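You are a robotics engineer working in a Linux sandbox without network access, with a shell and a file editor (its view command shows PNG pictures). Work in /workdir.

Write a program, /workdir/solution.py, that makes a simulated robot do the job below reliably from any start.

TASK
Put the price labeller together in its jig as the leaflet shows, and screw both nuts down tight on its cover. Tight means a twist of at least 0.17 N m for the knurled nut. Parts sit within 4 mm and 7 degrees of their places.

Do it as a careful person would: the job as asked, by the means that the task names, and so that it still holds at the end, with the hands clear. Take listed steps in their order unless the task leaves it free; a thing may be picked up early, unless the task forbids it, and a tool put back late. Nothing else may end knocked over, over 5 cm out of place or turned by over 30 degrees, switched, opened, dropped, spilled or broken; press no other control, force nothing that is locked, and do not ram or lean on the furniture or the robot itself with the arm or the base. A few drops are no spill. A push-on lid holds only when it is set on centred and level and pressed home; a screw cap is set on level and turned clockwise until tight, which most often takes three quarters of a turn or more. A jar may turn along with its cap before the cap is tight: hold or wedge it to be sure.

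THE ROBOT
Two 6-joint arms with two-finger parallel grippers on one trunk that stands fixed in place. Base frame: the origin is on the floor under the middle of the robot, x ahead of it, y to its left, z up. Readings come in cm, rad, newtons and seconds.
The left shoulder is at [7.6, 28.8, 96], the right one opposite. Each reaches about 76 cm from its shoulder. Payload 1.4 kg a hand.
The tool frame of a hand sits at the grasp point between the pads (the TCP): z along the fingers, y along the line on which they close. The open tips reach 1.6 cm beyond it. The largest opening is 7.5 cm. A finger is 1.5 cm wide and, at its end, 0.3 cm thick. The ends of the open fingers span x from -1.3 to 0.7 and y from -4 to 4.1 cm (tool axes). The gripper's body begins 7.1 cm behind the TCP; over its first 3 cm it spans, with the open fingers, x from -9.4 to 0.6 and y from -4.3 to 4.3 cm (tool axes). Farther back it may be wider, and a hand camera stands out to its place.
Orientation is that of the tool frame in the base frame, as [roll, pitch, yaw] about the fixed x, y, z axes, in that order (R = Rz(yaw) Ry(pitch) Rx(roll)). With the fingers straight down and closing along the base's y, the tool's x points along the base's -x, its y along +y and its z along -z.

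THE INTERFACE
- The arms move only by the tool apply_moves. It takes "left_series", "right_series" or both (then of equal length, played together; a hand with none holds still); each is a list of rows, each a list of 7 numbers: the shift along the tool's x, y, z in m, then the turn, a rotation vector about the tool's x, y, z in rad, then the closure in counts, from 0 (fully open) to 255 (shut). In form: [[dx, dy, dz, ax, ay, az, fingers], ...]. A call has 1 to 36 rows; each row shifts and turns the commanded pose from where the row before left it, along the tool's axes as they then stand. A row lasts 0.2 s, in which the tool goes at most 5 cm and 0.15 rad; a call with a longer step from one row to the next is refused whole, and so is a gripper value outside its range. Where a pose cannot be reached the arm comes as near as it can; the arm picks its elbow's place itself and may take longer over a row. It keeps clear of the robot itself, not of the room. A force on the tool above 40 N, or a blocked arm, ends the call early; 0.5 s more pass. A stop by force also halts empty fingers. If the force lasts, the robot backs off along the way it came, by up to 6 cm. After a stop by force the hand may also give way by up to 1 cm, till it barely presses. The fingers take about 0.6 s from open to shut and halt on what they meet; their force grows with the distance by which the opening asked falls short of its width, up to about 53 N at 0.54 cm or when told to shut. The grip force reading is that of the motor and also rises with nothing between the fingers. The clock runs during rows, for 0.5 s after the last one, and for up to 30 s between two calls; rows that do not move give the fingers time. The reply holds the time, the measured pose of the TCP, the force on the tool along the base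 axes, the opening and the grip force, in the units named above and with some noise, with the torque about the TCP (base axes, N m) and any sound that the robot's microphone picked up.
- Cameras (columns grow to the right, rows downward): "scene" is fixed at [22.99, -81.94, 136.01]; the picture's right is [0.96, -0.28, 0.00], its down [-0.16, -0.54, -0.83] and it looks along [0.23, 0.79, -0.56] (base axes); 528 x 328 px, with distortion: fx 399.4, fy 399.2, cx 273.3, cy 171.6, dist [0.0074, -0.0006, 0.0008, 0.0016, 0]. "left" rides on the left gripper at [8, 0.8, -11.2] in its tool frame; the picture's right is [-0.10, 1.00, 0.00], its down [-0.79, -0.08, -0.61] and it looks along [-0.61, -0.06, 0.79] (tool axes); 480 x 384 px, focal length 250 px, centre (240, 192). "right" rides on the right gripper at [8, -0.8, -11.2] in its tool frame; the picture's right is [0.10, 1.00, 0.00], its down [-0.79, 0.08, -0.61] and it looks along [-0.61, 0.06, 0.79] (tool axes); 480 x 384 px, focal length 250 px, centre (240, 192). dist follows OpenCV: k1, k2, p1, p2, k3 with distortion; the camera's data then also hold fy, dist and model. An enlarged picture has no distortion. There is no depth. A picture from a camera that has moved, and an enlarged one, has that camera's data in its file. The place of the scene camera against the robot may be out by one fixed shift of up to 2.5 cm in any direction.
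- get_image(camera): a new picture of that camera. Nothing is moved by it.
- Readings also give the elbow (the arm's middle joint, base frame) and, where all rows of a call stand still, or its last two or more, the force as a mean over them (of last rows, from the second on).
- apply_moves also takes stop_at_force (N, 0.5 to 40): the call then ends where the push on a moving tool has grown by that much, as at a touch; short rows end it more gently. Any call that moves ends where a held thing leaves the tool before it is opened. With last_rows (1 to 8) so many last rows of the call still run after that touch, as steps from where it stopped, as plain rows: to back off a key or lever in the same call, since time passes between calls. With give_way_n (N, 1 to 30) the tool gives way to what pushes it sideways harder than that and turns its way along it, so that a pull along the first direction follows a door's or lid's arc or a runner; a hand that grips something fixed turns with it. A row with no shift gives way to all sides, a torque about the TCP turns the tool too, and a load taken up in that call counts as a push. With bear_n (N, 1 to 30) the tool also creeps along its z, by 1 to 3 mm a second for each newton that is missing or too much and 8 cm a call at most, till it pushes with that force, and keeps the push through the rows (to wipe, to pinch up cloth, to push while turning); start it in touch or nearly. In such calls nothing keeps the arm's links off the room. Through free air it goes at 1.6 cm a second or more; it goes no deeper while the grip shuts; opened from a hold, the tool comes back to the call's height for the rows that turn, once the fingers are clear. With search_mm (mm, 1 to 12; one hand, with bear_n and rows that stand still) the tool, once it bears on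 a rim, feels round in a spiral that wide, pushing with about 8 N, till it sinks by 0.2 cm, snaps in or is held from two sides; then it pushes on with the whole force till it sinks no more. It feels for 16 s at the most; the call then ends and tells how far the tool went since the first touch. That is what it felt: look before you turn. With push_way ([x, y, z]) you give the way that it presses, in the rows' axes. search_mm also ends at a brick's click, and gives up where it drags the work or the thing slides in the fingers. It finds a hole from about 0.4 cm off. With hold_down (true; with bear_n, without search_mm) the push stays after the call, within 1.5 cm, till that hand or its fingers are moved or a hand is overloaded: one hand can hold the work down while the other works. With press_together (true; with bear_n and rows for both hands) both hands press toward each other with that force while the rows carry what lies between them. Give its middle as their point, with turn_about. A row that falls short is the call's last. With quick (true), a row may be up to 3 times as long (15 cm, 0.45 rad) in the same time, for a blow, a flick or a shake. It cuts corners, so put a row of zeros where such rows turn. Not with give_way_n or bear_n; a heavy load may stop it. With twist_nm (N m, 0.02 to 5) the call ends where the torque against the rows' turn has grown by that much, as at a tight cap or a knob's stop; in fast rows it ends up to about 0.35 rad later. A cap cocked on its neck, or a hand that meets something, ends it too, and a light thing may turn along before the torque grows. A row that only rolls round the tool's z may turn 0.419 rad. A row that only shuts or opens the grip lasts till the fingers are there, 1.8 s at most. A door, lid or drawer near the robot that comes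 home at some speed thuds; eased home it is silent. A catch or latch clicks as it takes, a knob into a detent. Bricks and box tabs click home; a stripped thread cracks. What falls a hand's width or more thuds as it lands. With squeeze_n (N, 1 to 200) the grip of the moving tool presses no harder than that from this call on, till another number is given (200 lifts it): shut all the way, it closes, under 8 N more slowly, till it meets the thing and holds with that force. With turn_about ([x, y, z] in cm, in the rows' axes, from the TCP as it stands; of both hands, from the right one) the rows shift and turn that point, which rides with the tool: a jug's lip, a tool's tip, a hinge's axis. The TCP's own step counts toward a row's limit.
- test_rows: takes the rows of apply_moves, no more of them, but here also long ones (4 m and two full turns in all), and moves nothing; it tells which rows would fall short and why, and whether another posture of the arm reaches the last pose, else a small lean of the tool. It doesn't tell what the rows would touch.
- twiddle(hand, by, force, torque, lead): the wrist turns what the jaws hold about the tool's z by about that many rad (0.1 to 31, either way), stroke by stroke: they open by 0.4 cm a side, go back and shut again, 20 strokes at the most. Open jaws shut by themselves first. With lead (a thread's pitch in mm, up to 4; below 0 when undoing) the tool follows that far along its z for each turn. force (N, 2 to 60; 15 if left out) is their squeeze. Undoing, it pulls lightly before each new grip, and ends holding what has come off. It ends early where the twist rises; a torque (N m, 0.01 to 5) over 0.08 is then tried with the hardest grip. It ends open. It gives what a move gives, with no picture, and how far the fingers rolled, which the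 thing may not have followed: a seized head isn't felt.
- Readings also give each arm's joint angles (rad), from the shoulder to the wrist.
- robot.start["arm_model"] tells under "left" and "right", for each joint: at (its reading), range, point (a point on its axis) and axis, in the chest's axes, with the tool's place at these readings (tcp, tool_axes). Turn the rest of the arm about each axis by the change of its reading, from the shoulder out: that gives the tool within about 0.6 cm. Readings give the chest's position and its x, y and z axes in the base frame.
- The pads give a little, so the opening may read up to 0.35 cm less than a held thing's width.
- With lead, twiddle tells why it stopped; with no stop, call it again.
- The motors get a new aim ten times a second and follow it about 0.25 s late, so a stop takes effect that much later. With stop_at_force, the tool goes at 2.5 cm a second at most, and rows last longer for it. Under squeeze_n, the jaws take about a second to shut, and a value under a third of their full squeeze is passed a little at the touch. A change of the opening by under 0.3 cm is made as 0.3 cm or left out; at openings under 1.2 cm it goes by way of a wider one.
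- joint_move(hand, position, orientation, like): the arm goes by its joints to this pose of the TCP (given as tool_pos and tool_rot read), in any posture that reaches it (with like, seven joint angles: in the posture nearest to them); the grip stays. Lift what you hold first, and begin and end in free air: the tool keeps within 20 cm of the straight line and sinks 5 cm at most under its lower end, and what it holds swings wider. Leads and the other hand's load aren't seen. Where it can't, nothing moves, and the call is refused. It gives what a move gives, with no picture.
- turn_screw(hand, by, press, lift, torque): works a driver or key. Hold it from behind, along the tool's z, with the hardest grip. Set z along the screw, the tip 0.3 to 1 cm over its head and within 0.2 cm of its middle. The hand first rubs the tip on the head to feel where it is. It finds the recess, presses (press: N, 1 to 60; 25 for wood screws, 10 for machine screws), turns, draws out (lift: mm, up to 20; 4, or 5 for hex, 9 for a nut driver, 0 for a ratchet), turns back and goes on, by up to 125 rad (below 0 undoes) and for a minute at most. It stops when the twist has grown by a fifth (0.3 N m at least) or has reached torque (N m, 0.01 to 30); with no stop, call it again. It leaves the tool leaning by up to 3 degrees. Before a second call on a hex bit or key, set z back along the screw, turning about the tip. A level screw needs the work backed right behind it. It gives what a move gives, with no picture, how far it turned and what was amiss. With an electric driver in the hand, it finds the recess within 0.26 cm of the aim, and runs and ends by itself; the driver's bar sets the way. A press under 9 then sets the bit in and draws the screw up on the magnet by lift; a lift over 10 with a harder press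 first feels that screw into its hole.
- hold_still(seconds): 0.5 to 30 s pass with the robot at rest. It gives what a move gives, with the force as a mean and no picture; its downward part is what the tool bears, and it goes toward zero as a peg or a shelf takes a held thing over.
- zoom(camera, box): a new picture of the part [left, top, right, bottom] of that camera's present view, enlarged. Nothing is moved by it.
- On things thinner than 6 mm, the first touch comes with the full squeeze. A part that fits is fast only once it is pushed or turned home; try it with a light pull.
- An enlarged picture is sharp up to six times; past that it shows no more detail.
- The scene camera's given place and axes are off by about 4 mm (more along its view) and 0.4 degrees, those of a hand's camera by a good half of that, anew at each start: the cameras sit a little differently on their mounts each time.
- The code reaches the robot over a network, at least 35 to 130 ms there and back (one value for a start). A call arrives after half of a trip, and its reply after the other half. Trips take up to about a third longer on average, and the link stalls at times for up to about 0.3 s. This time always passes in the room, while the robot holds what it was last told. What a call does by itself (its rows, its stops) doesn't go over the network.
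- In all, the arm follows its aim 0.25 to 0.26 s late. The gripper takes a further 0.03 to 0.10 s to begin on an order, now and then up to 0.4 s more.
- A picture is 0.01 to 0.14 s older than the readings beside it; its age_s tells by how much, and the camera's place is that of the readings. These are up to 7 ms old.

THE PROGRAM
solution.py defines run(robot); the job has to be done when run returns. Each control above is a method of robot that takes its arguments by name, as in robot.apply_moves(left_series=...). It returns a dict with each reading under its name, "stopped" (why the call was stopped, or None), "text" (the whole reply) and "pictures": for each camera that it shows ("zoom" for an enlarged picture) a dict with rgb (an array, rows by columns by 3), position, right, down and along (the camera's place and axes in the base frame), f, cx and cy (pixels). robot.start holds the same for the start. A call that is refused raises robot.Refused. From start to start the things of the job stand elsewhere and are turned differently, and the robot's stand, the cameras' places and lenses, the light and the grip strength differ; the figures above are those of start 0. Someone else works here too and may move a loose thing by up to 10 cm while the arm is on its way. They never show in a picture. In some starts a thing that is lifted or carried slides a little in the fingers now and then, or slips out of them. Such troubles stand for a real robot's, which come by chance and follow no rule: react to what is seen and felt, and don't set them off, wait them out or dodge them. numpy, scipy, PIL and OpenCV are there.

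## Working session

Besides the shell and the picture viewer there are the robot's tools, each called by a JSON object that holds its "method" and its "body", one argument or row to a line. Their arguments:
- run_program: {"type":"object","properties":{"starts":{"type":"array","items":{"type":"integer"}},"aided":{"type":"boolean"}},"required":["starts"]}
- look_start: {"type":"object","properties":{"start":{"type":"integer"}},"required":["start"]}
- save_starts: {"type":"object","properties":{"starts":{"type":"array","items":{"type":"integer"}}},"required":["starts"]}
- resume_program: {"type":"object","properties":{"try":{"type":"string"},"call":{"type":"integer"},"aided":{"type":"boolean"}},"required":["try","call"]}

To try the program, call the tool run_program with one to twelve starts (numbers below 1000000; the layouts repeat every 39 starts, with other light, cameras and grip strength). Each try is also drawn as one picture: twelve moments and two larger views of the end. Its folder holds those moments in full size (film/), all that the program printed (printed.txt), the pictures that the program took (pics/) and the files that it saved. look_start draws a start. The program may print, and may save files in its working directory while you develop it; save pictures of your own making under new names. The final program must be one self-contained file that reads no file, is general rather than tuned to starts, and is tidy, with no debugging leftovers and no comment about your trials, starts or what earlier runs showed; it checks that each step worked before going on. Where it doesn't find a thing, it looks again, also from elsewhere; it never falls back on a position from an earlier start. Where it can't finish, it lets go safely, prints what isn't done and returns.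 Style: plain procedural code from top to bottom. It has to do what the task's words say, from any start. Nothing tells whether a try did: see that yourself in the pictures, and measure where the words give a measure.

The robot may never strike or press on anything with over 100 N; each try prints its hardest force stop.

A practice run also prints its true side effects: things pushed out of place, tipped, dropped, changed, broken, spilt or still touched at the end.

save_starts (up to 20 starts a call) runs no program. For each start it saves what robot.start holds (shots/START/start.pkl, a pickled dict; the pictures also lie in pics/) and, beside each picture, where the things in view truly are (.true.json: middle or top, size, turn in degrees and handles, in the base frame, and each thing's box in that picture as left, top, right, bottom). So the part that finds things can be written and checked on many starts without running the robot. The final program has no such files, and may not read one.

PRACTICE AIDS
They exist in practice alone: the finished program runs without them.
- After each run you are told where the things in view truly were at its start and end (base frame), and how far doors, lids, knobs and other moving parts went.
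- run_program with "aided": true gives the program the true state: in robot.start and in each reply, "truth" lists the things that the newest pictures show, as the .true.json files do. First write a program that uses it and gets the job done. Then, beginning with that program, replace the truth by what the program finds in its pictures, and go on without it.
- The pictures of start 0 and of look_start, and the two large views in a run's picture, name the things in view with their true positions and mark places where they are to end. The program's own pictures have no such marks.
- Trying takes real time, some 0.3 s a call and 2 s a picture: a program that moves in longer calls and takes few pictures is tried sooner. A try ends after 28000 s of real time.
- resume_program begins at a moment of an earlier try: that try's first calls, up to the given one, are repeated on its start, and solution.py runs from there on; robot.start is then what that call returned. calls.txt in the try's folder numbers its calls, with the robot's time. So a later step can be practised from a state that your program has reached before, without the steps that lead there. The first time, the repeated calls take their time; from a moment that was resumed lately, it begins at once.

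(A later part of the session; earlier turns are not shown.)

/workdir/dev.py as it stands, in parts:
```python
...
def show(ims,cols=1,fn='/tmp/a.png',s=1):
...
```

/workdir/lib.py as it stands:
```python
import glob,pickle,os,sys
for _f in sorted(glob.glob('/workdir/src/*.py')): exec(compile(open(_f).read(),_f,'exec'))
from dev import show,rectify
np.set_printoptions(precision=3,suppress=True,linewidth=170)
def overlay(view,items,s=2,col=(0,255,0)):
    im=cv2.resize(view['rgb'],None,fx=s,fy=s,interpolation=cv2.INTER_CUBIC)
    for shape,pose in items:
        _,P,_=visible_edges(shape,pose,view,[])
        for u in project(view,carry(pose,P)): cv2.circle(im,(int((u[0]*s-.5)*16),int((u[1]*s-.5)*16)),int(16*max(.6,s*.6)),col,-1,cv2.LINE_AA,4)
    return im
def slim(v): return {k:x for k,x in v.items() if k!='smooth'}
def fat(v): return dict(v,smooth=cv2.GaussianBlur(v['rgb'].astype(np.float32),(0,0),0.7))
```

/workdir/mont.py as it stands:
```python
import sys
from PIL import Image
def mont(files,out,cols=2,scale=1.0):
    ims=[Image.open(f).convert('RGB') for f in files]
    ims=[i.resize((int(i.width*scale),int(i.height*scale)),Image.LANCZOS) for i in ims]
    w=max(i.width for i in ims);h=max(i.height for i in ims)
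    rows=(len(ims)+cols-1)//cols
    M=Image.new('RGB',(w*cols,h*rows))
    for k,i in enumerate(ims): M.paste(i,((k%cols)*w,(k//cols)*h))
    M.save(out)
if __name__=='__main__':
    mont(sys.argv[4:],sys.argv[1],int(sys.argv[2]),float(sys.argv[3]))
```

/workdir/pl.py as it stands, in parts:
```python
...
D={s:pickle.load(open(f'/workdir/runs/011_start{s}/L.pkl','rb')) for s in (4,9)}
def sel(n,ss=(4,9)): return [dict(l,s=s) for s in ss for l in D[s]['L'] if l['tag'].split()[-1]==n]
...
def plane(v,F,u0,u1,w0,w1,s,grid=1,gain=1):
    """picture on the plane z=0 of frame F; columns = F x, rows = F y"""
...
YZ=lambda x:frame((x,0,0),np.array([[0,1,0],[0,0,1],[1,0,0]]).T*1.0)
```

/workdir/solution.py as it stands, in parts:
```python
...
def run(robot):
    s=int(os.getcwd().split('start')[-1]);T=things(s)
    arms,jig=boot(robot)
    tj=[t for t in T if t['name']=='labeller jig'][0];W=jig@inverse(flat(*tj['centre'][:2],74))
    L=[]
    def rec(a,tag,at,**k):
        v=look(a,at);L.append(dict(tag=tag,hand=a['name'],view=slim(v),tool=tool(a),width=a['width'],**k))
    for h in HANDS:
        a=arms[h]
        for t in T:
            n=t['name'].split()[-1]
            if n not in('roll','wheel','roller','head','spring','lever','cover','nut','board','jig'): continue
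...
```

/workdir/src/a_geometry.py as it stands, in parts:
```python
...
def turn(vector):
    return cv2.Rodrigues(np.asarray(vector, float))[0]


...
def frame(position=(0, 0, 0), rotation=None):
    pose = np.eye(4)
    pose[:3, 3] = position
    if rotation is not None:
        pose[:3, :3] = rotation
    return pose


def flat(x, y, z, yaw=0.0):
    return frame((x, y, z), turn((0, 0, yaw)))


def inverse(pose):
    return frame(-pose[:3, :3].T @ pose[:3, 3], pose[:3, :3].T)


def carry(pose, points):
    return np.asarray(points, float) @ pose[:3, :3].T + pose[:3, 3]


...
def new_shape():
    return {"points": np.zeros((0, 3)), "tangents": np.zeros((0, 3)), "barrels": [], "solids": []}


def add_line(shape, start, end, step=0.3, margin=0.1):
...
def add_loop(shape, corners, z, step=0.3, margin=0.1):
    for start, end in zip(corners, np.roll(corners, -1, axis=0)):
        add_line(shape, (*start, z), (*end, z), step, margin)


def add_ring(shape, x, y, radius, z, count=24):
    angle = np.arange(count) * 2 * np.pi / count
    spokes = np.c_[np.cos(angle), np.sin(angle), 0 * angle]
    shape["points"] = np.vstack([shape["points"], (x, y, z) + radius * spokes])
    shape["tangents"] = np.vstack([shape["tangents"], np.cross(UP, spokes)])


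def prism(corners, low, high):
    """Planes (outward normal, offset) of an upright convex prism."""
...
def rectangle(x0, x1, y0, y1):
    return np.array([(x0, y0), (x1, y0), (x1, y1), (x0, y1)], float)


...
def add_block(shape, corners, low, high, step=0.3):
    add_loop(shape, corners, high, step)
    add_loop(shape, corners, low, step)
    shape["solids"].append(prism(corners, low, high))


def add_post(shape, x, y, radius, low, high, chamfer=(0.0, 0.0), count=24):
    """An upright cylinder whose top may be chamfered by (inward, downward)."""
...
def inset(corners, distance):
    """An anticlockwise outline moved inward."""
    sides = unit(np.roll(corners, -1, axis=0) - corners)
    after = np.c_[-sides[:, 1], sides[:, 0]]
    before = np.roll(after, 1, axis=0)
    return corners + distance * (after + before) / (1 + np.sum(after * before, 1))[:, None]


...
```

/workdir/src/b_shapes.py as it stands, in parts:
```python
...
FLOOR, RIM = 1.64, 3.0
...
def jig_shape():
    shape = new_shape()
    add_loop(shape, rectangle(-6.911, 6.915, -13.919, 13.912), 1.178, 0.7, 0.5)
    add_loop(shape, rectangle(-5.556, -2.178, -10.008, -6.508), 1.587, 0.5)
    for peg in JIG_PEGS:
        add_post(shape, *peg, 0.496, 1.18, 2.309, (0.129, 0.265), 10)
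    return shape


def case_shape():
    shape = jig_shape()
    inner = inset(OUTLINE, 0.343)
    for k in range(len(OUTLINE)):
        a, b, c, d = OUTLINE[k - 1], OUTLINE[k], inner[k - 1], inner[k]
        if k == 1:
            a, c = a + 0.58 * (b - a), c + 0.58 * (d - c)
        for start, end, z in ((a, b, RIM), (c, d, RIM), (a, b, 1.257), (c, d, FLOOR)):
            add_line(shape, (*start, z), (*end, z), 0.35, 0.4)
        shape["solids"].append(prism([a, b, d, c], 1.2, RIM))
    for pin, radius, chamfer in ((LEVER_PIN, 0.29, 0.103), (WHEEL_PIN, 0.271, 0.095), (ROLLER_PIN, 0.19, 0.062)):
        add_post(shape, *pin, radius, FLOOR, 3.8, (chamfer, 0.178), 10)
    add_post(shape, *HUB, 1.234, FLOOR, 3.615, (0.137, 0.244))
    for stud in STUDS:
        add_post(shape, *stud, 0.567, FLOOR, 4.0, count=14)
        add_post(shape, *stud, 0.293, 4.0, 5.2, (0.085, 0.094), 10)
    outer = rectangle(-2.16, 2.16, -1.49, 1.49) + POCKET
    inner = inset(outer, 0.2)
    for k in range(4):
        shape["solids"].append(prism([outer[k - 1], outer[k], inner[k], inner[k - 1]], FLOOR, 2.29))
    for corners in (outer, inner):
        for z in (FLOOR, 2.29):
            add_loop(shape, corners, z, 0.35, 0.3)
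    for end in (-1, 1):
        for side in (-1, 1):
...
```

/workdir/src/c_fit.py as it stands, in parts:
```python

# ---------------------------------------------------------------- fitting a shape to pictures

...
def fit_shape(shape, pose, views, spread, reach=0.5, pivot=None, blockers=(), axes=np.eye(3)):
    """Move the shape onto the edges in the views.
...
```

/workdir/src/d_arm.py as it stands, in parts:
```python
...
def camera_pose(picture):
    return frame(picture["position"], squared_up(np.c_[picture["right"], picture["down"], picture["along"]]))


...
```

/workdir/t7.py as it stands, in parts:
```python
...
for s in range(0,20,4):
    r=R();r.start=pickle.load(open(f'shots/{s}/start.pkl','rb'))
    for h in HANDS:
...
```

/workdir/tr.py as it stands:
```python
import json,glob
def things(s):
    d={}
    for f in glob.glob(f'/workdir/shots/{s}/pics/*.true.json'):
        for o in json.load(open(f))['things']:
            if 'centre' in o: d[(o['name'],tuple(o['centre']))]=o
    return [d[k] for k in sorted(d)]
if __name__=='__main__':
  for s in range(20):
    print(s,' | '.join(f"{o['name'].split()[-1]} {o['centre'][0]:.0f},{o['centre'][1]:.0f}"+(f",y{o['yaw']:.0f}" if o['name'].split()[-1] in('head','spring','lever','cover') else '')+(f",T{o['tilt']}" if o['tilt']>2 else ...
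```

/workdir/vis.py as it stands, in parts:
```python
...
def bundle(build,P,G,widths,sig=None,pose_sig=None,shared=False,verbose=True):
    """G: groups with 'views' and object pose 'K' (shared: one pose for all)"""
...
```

View /tmp/a.png

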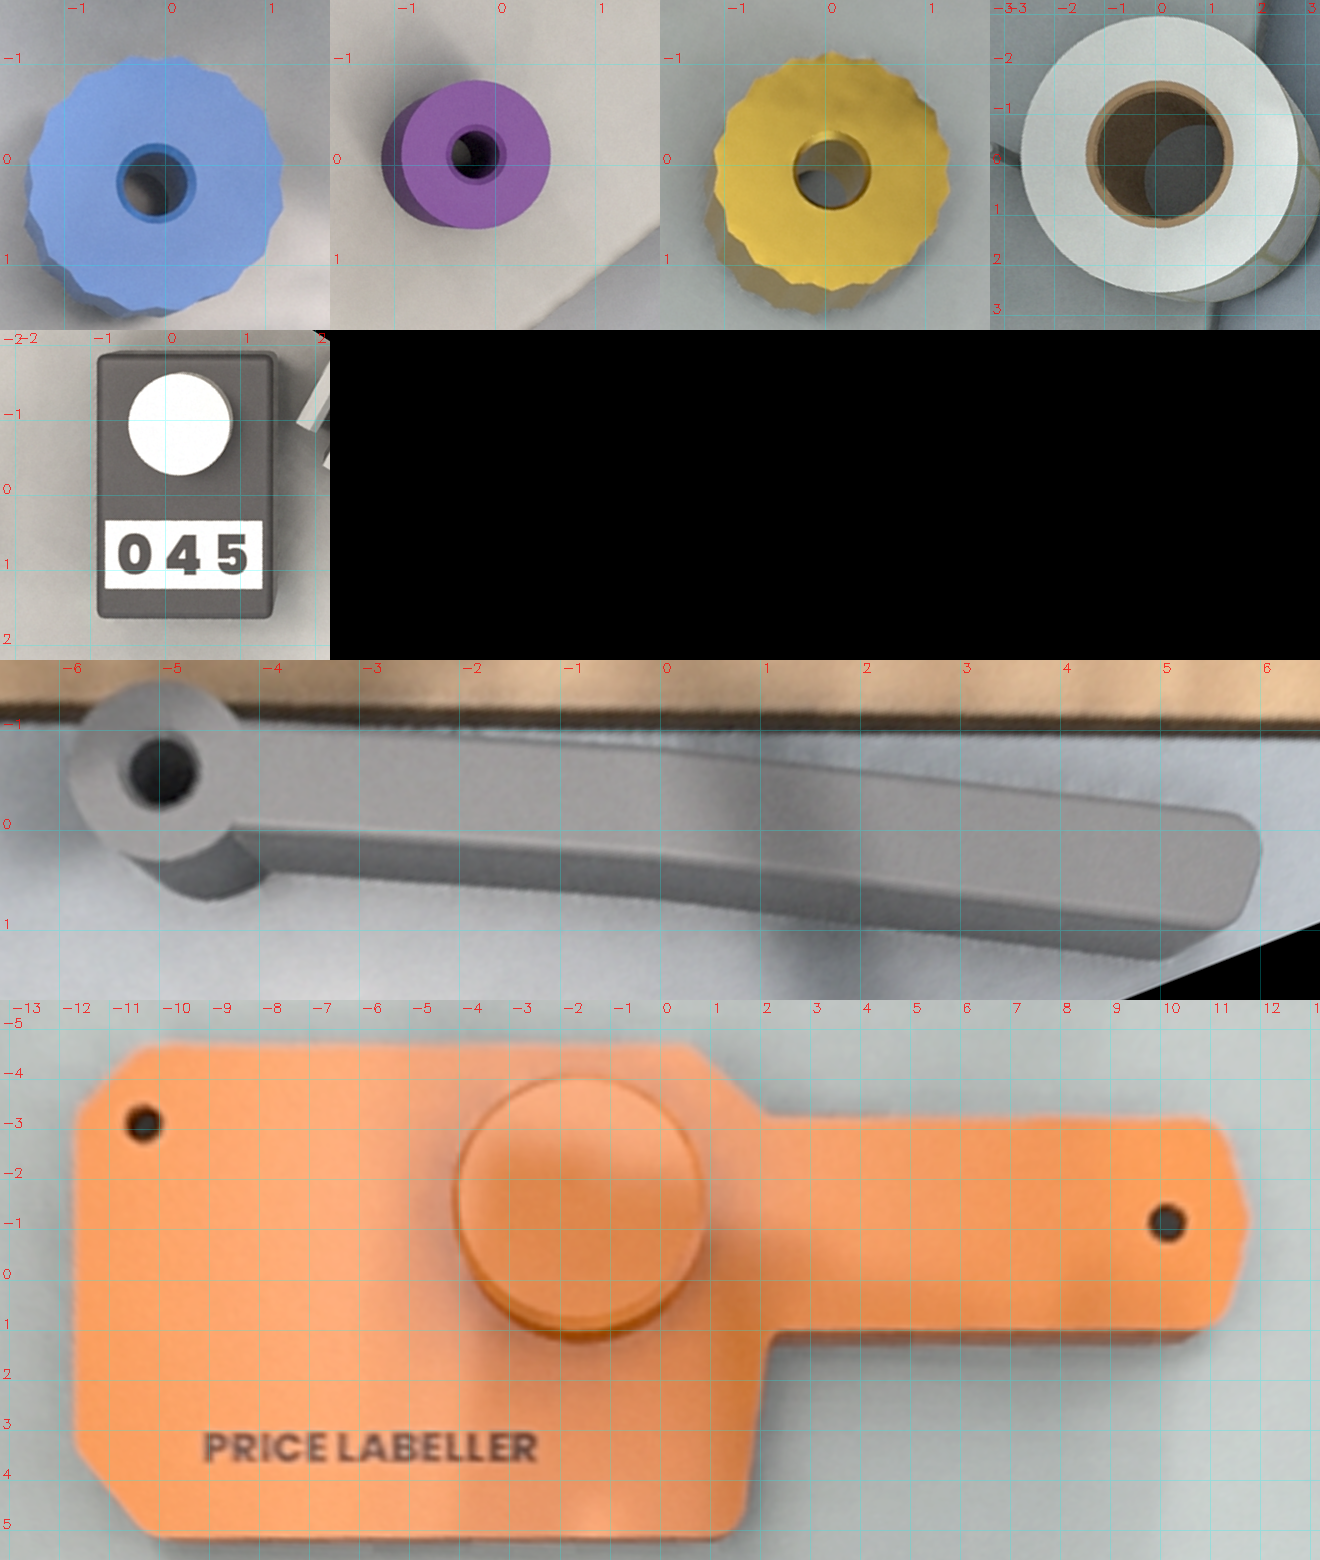

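```bash
cd /workdir; cat > partfit.py <<'E'
from pl import *
import lib,vis,sys
lib.add_line=vis.add_line;add_line=vis.add_line
def ringpart(P):
    s=new_shape();add_post(s,0,0,P['r'],0,P['h'],count=60);add_ring(s,0,0,P['hole'],P['h'],24)
    if 'core' in P: add_ring(s,0,0,P['core'],P['h'],40)
    return s
def head(P):
    s=new_shape();c=rectangle(-P['a'],P['a'],-P['b'],P['b'])
    add_loop(s,c,P['h'],.15,.25);add_loop(s,c,0.03,.15,.25);s['solids'].append(prism(c,0,P['h']))
    for x,y in c: s['barrels'].append((x-np.sign(x)*.1,y-np.sign(y)*.1,.1,.1,P['h']-.1))
    add_post(s,P['kx'],0,P['kr'],P['h'],P['kh'],count=30);add_loop(s,rectangle(P['l0'],P['l1'],-P['lw'],P['lw']),P['h'],.15)
    return s
def lever(P):
    s=new_shape();add_post(s,0,0,P['r'],0,P['h'],count=36);add_ring(s,0,0,P['hole'],P['h'],16)
    A=np.array([(P['a0'],-.8),(P['a1'],-P['ya']),(P['a2'],-P['e0'])]);B=np.array([(P['b0'],-.8),(P['b1'],-P['yb']),(P['b2'],-P['e1'])])
    for z in (P['z0'],P['z1']):
        for C in (A,B):
            for k in (0,1): add_line(s,(*C[k],z),(*C[k+1],z),.2,.35 if k else .15)
        add_line(s,(*A[2],z),(*B[2],z),.1,.35)
    for k in (0,1): s['solids'].append(prism([A[k],A[k+1],B[k+1],B[k]],P['z0'],P['z1']))
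    return s
def cover(P):
    s=new_shape();O=inset(OUTLINE,P['in'])
    add_loop(s,O,P['h'],.35,.45);add_loop(s,O,P['z0'],.35,.45)
    s['solids']+=[prism(O[[0,1,5,6,7,8,9,10]],0,P['h']),prism(O[1:6],0,P['h'])]
    add_post(s,P['bx'],P['by'],P['br'],P['h'],P['bh'],(P['c0'],P['c1']),48)
    for k in '01': add_ring(s,P['x'+k],P['y'+k],P['hole'],P['h'],14)
    return s
M={'wheel':(ringpart,dict(r=1.27,h=2,hole=.4)),'roller':(ringpart,dict(r=.75,h=2,hole=.31)),'nut':(ringpart,dict(r=1.17,h=1.2,hole=.39)),'roll':(ringpart,dict(r=2.8,h=2.2,hole=1.28,core=1.46)),
'head':(head,dict(a=1.8,b=1.2,h=1.6,kx=.85,kr=.66,kh=2.2,l0=-1.35,l1=-.45,lw=1.05)),
'lever':(lever,dict(r=.92,h=2,hole=.4,a0=.47,a1=.22,a2=-.47,b0=-.53,b1=-.83,b2=-1.62,ya=4.95,yb=4.95,e0=11.08,e1=10.9,z0=0,z1=2)),
'cover':(cover,dict({'in':0},h=1.5,z0=0,bx=1.6,by=1.7,br=2.4,bh=2.6,c0=.2,c1=.2,x0=3.62,y0=10.6,x1=1.6,y1=-10.2,hole=.38))}
ORG={'lever':(.33,5.0),'cover':(-.22,-.05)}
def start(l,n): return l['pose']@flat(0,0,-l['true']['size'][2]/2,np.pi/2)@flat(*ORG.get(n,(0,0)),0)
if __name__=='__main__':
  ims=[]
  for n in sys.argv[1:]:
    b,P=M[n];G=[]
    for l in sel(n):
        if l['true']['tilt']>1: continue
        v=fat(l['view']);K,sc,c=fit_shape(b(P),start(l,n),[v],[.25,.25,.05,.01,.01,.02],.5)
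        if sc>.45: G.append(dict(views=[v],K=K))
    P=vis.bundle(b,P,G,[.1,.06,.04,.03,.02,.02],pose_sig=[.2,.2,.01,.001,.001,.01],sig=dict(z0=.1),verbose=False)
    print(n,len(G),P,np.round([fit_shape(b(P),g['K'],g['views'],[.1]*3+[.01]*3,.1)[1] for g in G],2))
    ims+=[overlay(G[k]['views'][0],[(b(P),G[k]['K'])],1)[::-1,::-1] for k in (1,3,-1)][:3 if n in('lever','cover','head') else 1]
  show(ims,3,s=.95)
E
python partfit.py head lever cover wheel nut roll roller
```

```text
head 12 {'a': 1.767, 'b': 1.174, 'h': 1.568, 'kx': 0.882, 'kr': 0.658, 'kh': 2.165, 'l0': -1.38, 'l1': -0.451, 'lw': 1.046} [0.84 0.85 0.83 0.76 0.88 0.76 0.8  0.86 0.9  0.74 0.84 0.73]
lever 12 {'r': 0.898, 'h': 1.957, 'hole': 0.349, 'a0': 0.496, 'a1': 0.221, 'a2': -0.482, 'b0': -0.58, 'b1': -0.879, 'b2': -1.6, 'ya': 5.022, 'yb': 4.962, 'e0': 11.035, 'e1': 10.711, 'z0': 0.02, 'z1': 1.937} [0.59 0.9  0.93 0.91 0.92 0.95 0.83 0.93 0.94 0.82 0.94 0.94]
cover 11 {'in': -0.016, 'h': 1.245, 'z0': 0.09, 'bx': 1.635, 'by': 1.681, 'br': 2.504, 'bh': 2.496, 'c0': 0.201, 'c1': 0.213, 'x0': 3.633, 'y0': 10.606, 'x1': 1.584, 'y1': -10.18, 'hole': 0.318} [0.98 0.89 0.92 0.9  0.87 0.9  0.87 0.94 0.9  0.93 0.87]
wheel 12 {'r': 1.279, 'h': 1.979, 'hole': 0.401} [0.79 0.82 0.77 0.94 0.77 0.76 0.77 0.83 0.8  0.92 0.77 0.83]
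nut 23 {'r': 1.175, 'h': 1.193, 'hole': 0.389} [0.83 0.84 0.88 0.92 0.89 0.82 0.85 0.87 0.94 0.86 0.79 0.84 0.84 0.89 0.94 0.86 0.89 0.77 0.85 0.83 0.92 0.81 0.76]
roll 6 {'r': 2.793, 'h': 2.179, 'hole': 1.3, 'core': 1.486} [0.92 0.93 0.92 0.89 0.92 0.91]
roller 12 {'r': 0.748, 'h': 1.996, 'hole': 0.304} [1.   1.   0.91 0.97 0.91 0.98 0.98 0.95 0.93 0.97 0.94 0.98]
```

View /tmp/a.png

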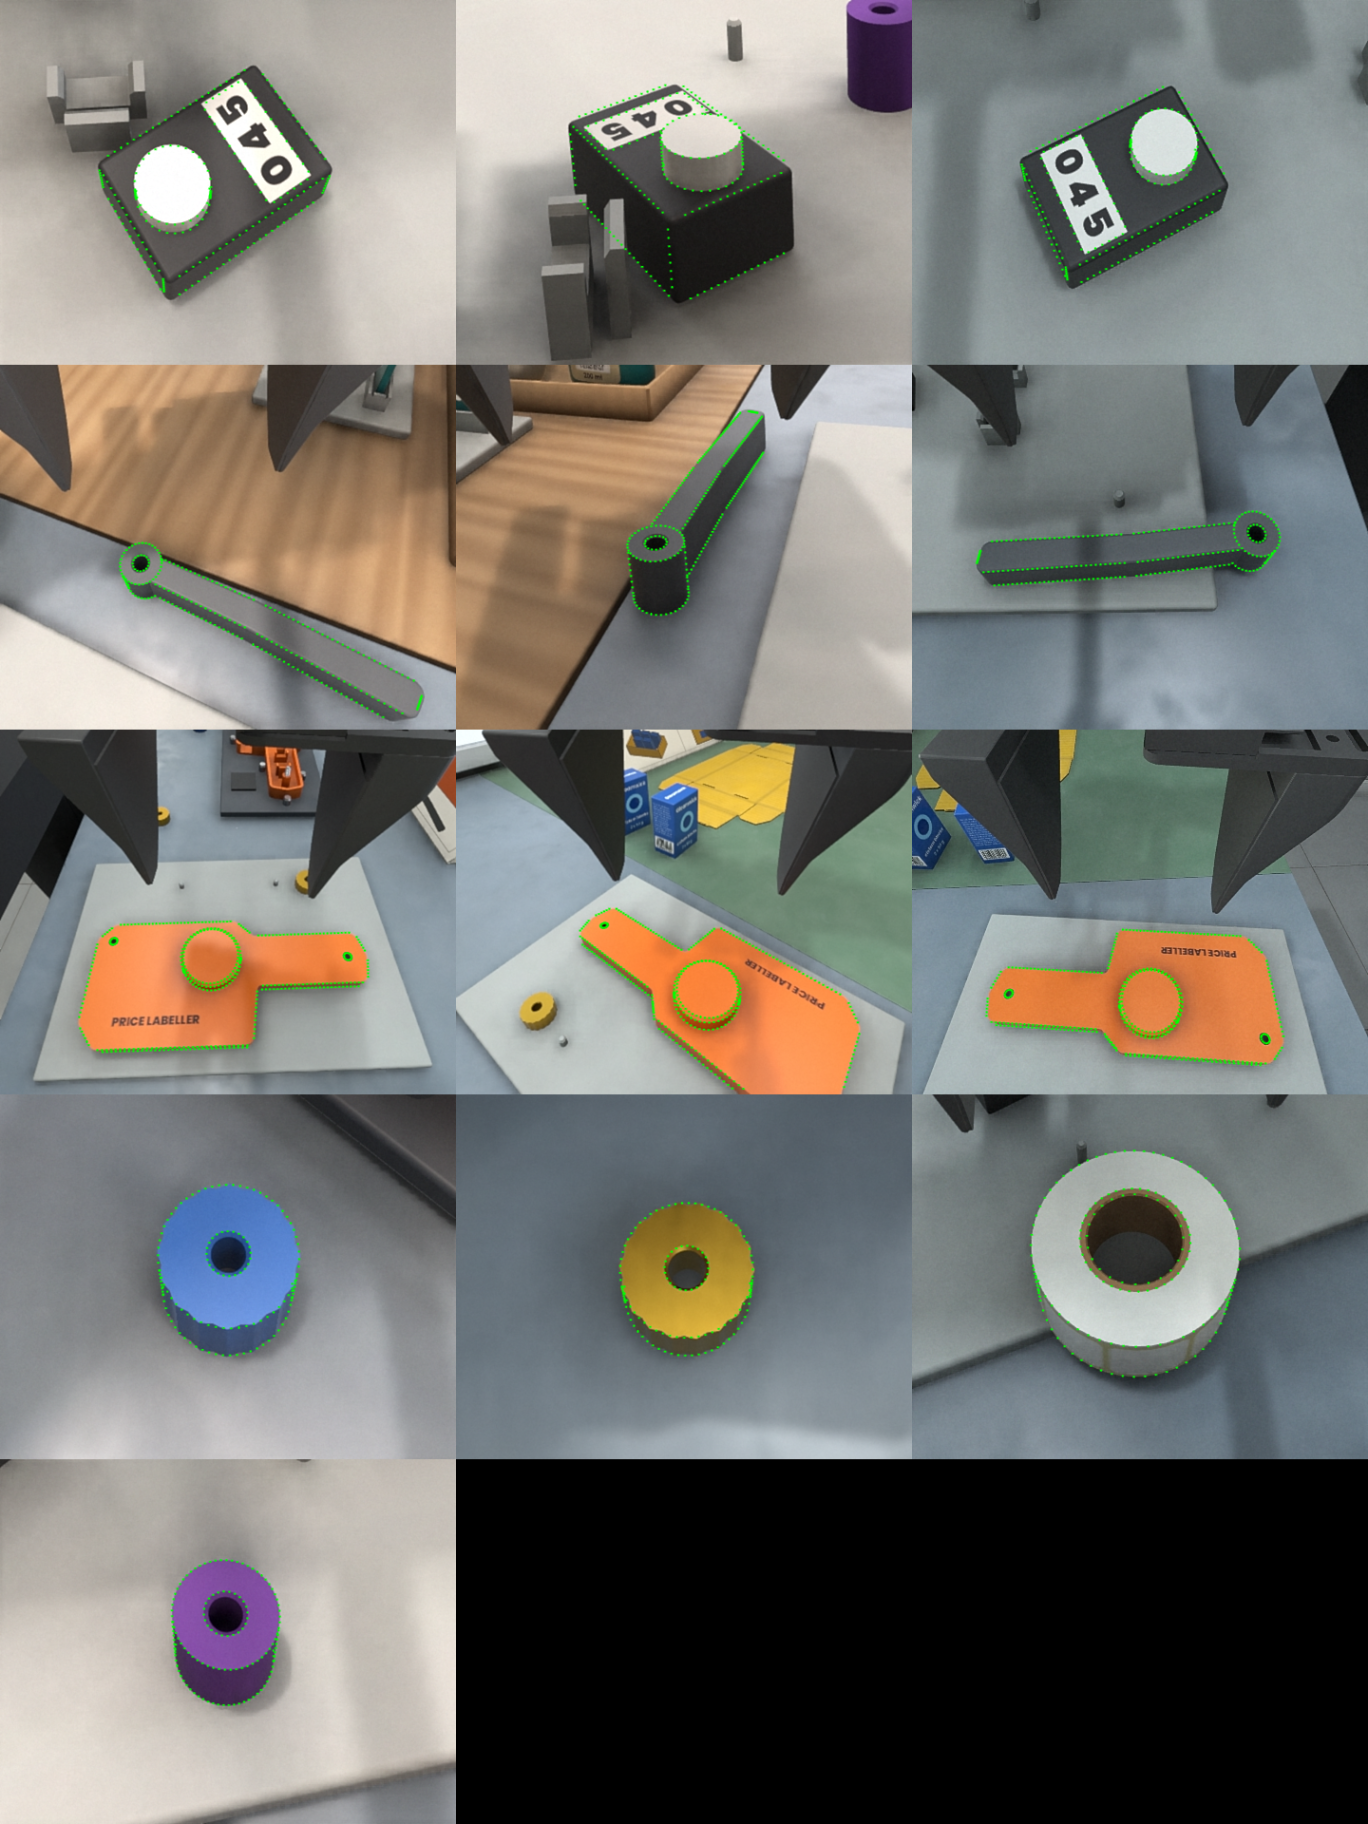

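```bash
cd /workdir; python - <<'E'
from pl import *
J=sel('jig');ims=[]
for l in J:
    v=fat(l['view']);K,sc,c=fit_shape(CASE,D[l['s']]['jig'],[v],[.2]*3+[.005]*3,.3);l['K']=K
    l['d']=carry(inverse(K),v['pose'][:3,3])
J.sort(key=lambda l:np.hypot(*(l['d'][:2]-POCKET))/l['d'][2])
for l in J[:2]+J[8:9]: ims.append(plane(l['view'],l['K']@frame((*POCKET,2.29),np.diag([1.,-1,-1])),-2.8,2.8,-2.2,2.2,80,gain=1.1))
J.sort(key=lambda l:np.hypot(*(l['d'][:2]-CRADLE))/l['d'][2])
for l in J[:1]+J[8:10]: ims.append(plane(l['view'],l['K']@frame((*CRADLE,3.3),np.array([[0,1,0],[1,0,0],[0,0,-1.]])),-2.8,2.8,-2.2,2.2,80,gain=1.1))
show(ims,3)
E
```

```text
(no output)
```

View /tmp/a.png

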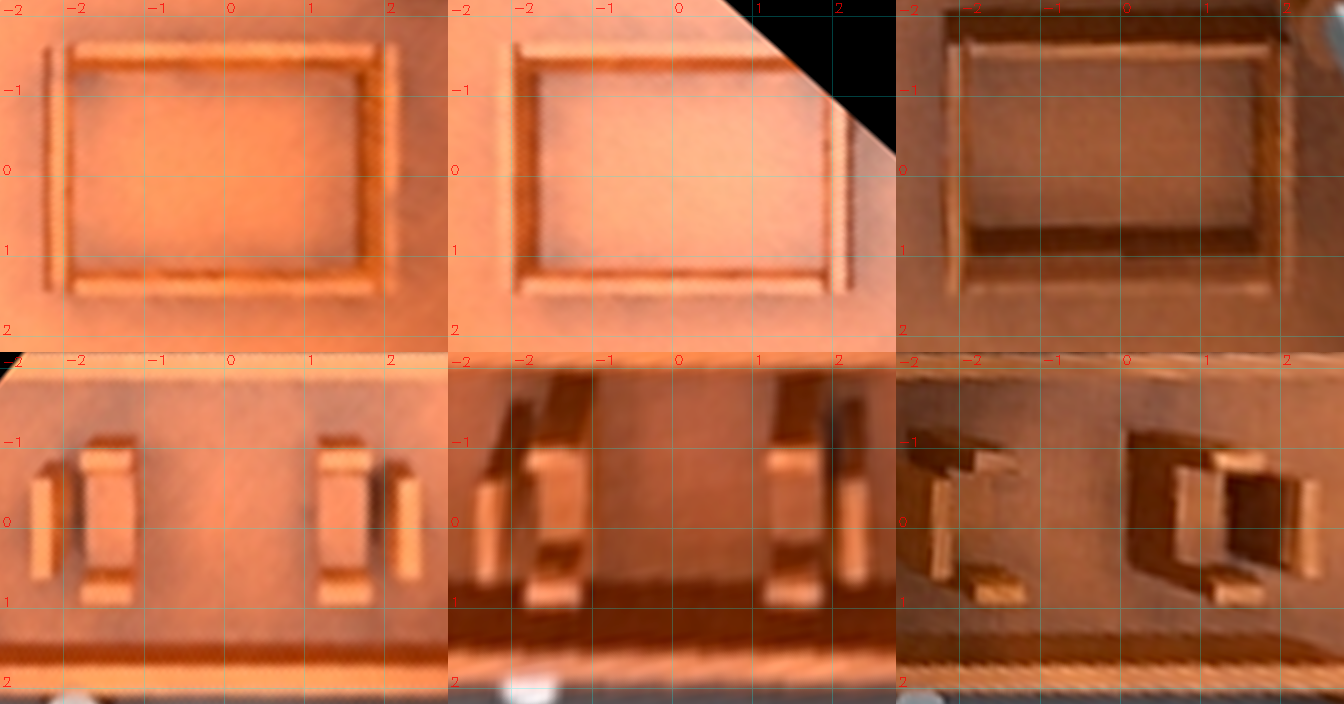

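```bash
cd /workdir; cat > t9.py <<'E'
from pl import *
import lib,vis
lib.add_line=vis.add_line;add_line=vis.add_line
src=open('src/b_shapes.py').read()
body=src[src.index('def case_shape'):src.index('    outer = rectangle(-2.16')]
exec(body+'''
    return shape''',lib.__dict__)
def build(P):
    s=lib.case_shape();c=np.array([P['px'],P['py']])
    outer=rectangle(-P['a'],P['a'],-P['b'],P['b'])+c;lip=inset(outer,P['w']);inner=inset(outer,P['w2'])
    for k in range(4): s['solids'].append(prism([outer[k-1],outer[k],lip[k],lip[k-1]],FLOOR,P['h']))
    for C,z in((outer,P['h']),(lip,P['h']),(inner,P['f']),(inset(outer,P['w3']),P['f'])): add_loop(s,C,z,.2,.4)
    c=(P['cx'],P['cy'])
    for end in(-1,1):
        for side in(-1,1): add_block(s,rectangle(P['s0'],P['s1'],P['t0'],P['t1'])*(side,end)+c,FLOOR,P['sh'],.15)
        add_block(s,rectangle(-.62,.62,P['t0'],P['t1'])*(1,end)+c,FLOOR,P['seat'],.15)
        add_block(s,rectangle(-P['e'],P['e'],P['e0'],P['e1'])*(1,end)+c,FLOOR,P['eh'],.15)
    return s
P=dict(px=1.41,py=7.7,a=2.15,b=1.55,w=.17,w2=.3,w3=.03,h=2.29,f=1.64,cx=1.586,cy=-5.5,s0=.72,s1=.963,t0=1.18,t1=1.82,sh=3.3,seat=2.5,e=.62,e0=2.17,e1=2.42,eh=3.4)
G=[]
for l in sel('jig'):
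    v=fat(l['view']);K,sc,c=fit_shape(build(P),D[l['s']]['jig'],[v],[.2]*3+[.005]*3,.3);G.append(dict(views=[v],K=K))
print(vis.bundle(build,P,G,[.08,.05,.04,.03,.03],sig={k:.1 for k in P},verbose=False))
def fingers(P,w):
    s=new_shape()
    for sd in(-1,1):
        h=w/2+P['gap']
        f=lambda x,t,z:(x,sd*(h+t),z)
        add_line(s,f(.7,P['t0'],1.6),f(.7,P['t1'],-1.2),.1,.3);add_line(s,f(.7,P['t1'],-1.2),f(.7,P['t2'],-4),.1,.3)
        add_line(s,f(.7,0,P['tip']),f(.7,.3,P['tip']),.02,.08)
        if w>2: add_line(s,f(P['x1'],0,-.8),f(P['x0'],0,1.55),.1,.3)
    return s
E
python t9.py; python - <<'E'
from pl import *
w=sel('ownz')
show([plane(w[k]['view'],w[k]['tool']@YZ(.7),-3.5,3.5,-3,2.2,62,gain=1.8) for k in (2,7,12,4,9,14)],3)
E
```

```text
{'px': 1.411, 'py': 7.69, 'a': 2.186, 'b': 1.595, 'w': 0.232, 'w2': 0.371, 'w3': 0.001, 'h': 2.28, 'f': 1.676, 'cx': 1.594, 'cy': -5.495, 's0': 0.664, 's1': 0.985, 't0': 1.176, 't1': 1.83, 'sh': 3.277, 'seat': 2.597, 'e': 0.625, 'e0': 2.119, 'e1': 2.434, 'eh': 3.37}
```

View /tmp/a.png

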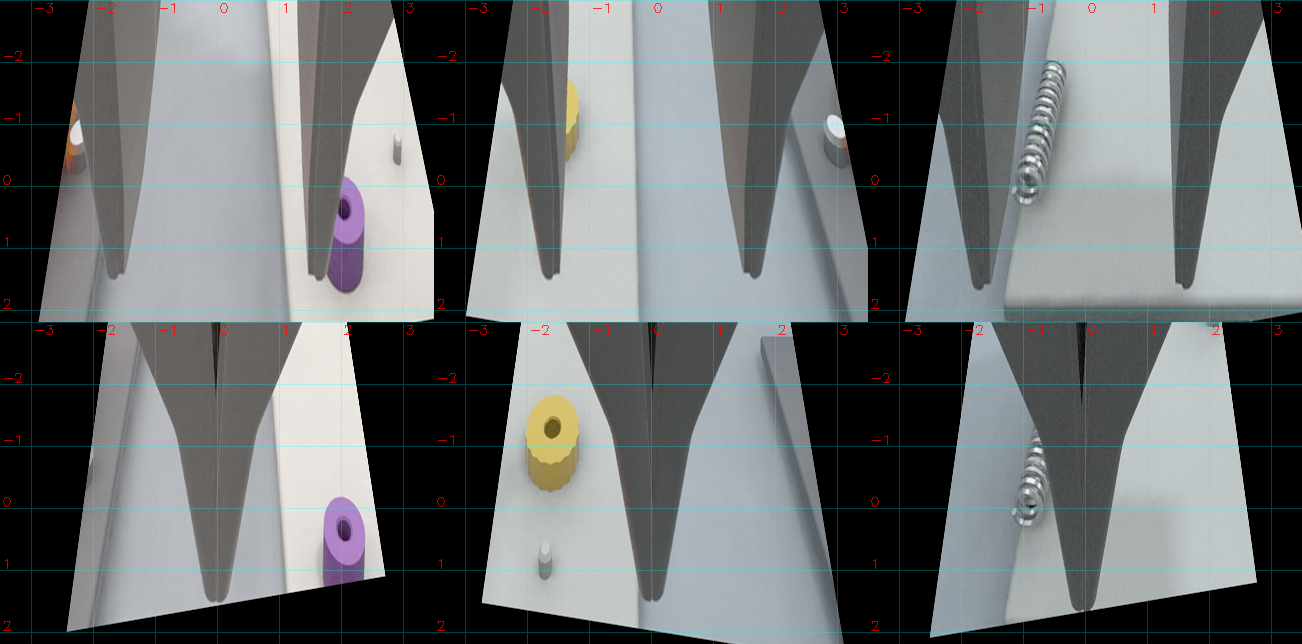

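```bash
cd /workdir
python - <<'E'
from pl import *
B=sel('board');ims=[]
for l in B: l['d']=carry(inverse(l['pose']),l['view']['pose'][:3,3])
pb=[l for l in B if 'parts' in l['tag']];cb=[l for l in B if 'cover' in l['tag']]
print(pb[0]['true'],cb[0]['true'])
for l,z in ((pb[1],-.4),(pb[7],-.4),(pb[4],-.4),(cb[1],0)):
    ims.append(plane(l['view'],l['pose']@flat(0,0,z,np.pi/2)@frame((0,0,0),np.diag([1.,-1,-1])),-16,16,-11,11,21,grid=2))
show(ims,2)
E
python mont.py /tmp/b.png 3 0.85 shots/4/pics/000_scene.png shots/11/pics/000_scene.png shots/16/pics/000_scene.png shots/6/pics/000_scene.png shots/17/pics/000_scene.png shots/8/pics/000_scene.png
```

```text
{'name': 'labeller parts board', 'centre': [37.7, 31.8, 75.2], 'size': [20.0, 30.0, 2.4], 'yaw': -90.0, 'tilt': 0, 'foot_top_z': [74.0, 76.4], 'box': [212, 0, 380, 194]} {'name': 'cover board', 'centre': [35.4, -30.2, 74.8], 'size': [20.0, 30.0, 1.6], 'yaw': -88.0, 'tilt': 0, 'foot_top_z': [74.0, 75.6], 'box': [0, 185, 34, 229]}
```

View /tmp/a.png

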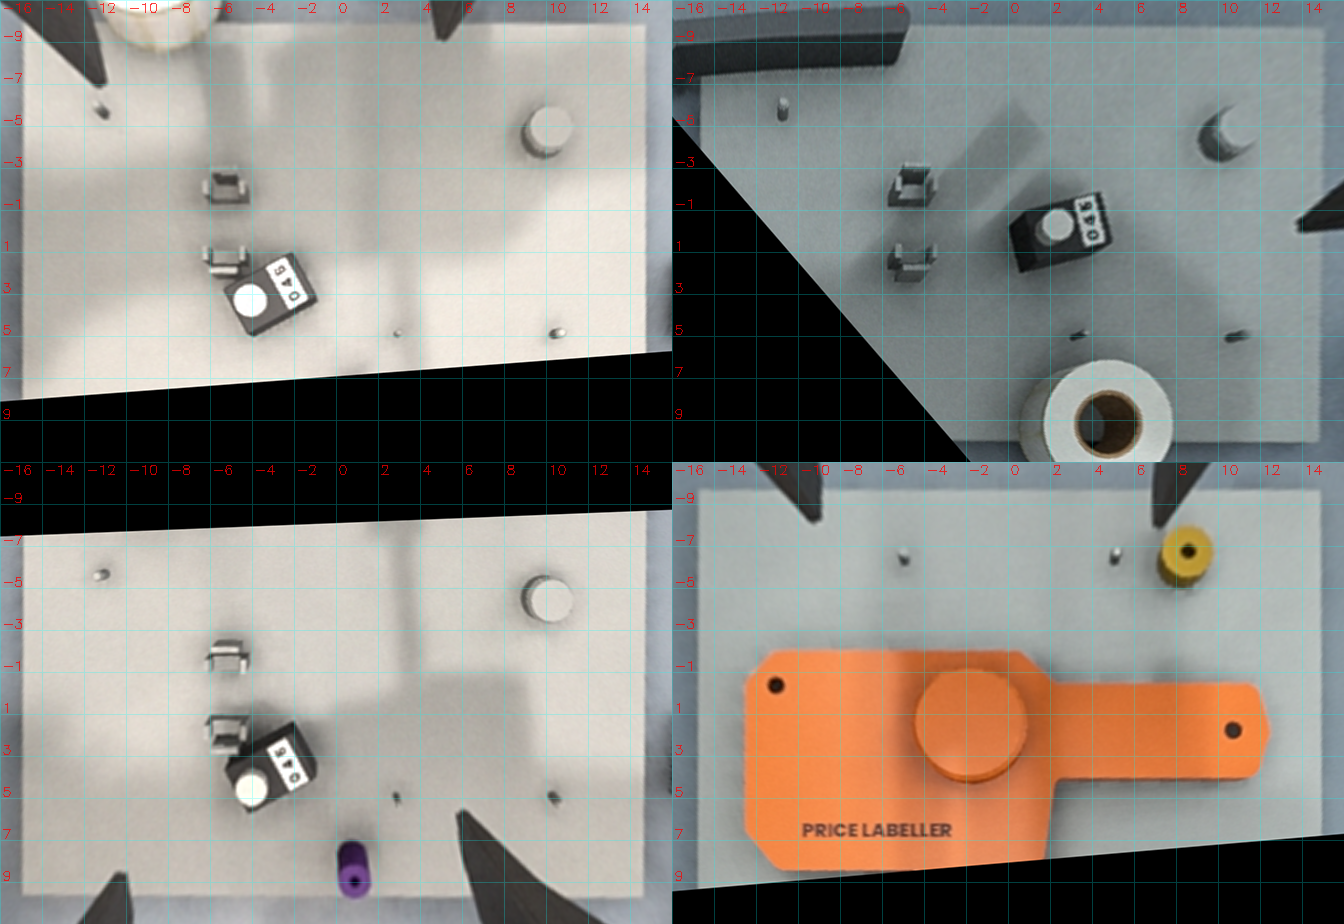

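View /tmp/b.png

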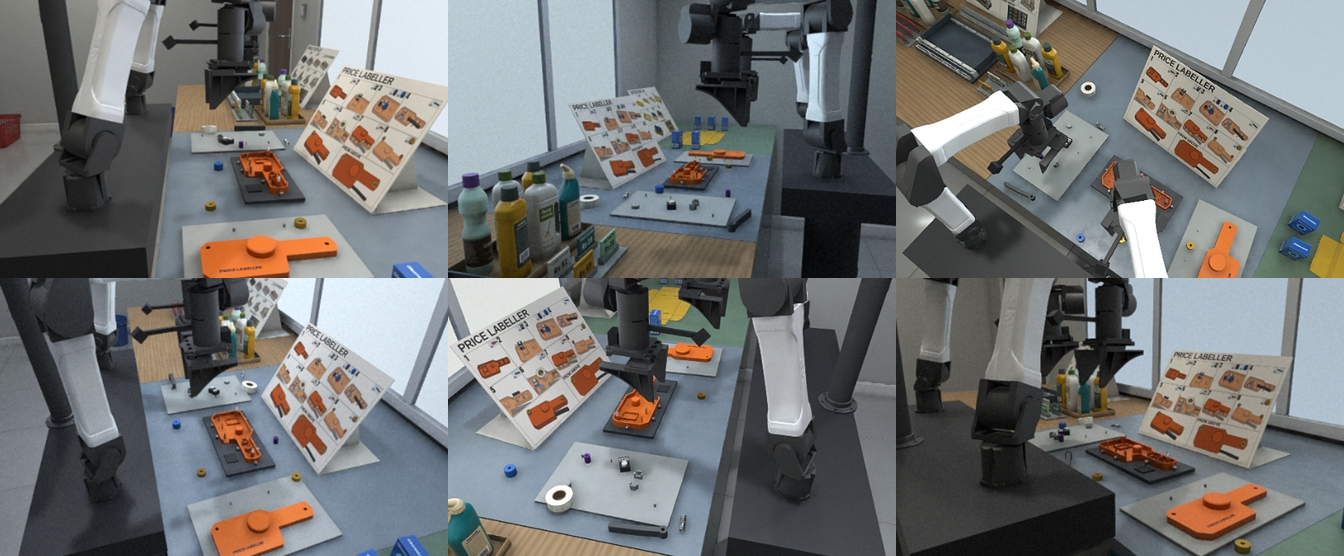

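```bash
cd /workdir; python - <<'E'
from pl import *
from tr import things
ims=[]
def sv(s):
    p=pickle.load(open(f'shots/{s}/start.pkl','rb'))['pictures']['scene'];return dict(rgb=p['rgb'],pose=camera_pose(p),f=p['f'],centre=np.array([p['cx'],p['cy']]))
for s in (4,17):
    ims.append(plane(sv(s),frame((0,0,89.3),np.array([[0,1,0],[1,0,0],[0,0,-1.]])),-55,55,-20,30,6,grid=5,gain=1.8))
l=sel('cover',(4,))[1];t=[t for t in things(4) if 'leaflet' in t['name']][0];print(t)
for s in (4,6):
    t=[t for t in things(s) if 'leaflet' in t['name']][0]
    F=flat(*t['centre'][:2],74,np.radians(t['yaw']+90))@frame((-7.5,0,0),turn((0,np.radians(28),0))@np.array([[0,-1,0],[0,0,-1],[1,0,0.]]).T)
    ims.append(plane(sv(s),F,-25,25,-33,3,12,grid=2))
show(ims,2)
print([ (s,np.round(np.subtract(t['centre'][:2],j['centre'][:2]),1).tolist(),t['yaw']) for s in range(20) for t in things(s) if 'leaflet' in t['name'] and 'labeller' in t['name'] for j in things(s) if j['name']=='labeller jig'])
print([ (s,np.round(np.subtract(t['centre'][:2],j['centre'][:2]),1).tolist(),t['yaw']) for s in range(20) for t in things(s) if 'parts board' in t['name'] for j in things(s) if j['name']=='labeller jig'])
print([ (s,np.round(np.subtract(t['centre'][:2],j['centre'][:2]),1).tolist(),t['yaw']) for s in range(20) for t in things(s) if 'cover board' in t['name'] for j in things(s) if j['name']=='labeller jig'])
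E
```

```text
{'name': 'labeller leaflet', 'centre': [67.0, 1.6, 87.3], 'size': [42.0, 19.3, 26.5], 'yaw': -83.0, 'tilt': 0, 'foot_top_z': [74.0, 100.5], 'box': [47, 203, 275, 384]}
[(4, [26.0, 0.6], -83.0), (6, [26.2, 0.8], -90.0), (8, [27.4, 1.0], -88.0), (19, [25.7, -4.2], -93.0)]
[(0, [-2.5, 30.0], -90.0), (2, [-5.7, 30.5], -94.0), (3, [-2.5, 30.0], -90.0), (4, [-3.3, 30.8], -90.0), (5, [-2.5, 30.0], -90.0), (6, [-2.5, 30.0], -90.0), (7, [-2.5, 30.0], -90.0), (8, [-3.2, 30.4], -89.0), (9, [-2.5, 30.0], -90.0), (10, [-2.5, 30.0], -90.0), (11, [-2.5, 30.0], -90.0), (12, [-6.7, 27.0], -95.0), (14, [-2.5, 30.0], -90.0), (15, [-4.9, 33.0], -91.0), (16, [-2.5, 30.0], -90.0), (17, [-2.6, 29.7], -91.0), (18, [-2.5, 30.0], -90.0), (19, [-5.0, 29.0], -89.0)]
[(2, [-4.7, -29.2], -86.0), (3, [-3.4, -30.5], -93.0), (4, [-5.6, -31.2], -88.0), (5, [-2.5, -30.0], -90.0), (6, [-3.2, -29.3], -86.0), (7, [-4.6, -28.6], -88.0), (8, [-3.7, -29.2], -88.0), (9, [-5.0, -27.9], -96.0), (10, [-2.7, -31.1], -91.0), (11, [-2.5, -30.0], -90.0), (12, [-6.4, -32.3], -82.0), (13, [-5.2, -29.8], -84.0), (14, [-4.1, -31.6], -89.0), (15, [-3.3, -30.8], -88.0), (16, [-4.4, -30.2], -84.0), (17, [-3.1, -29.8], -89.0), (18, [-3.1, -26.6], -94.0), (19, [-2.9, -27.1], -93.0)]
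```

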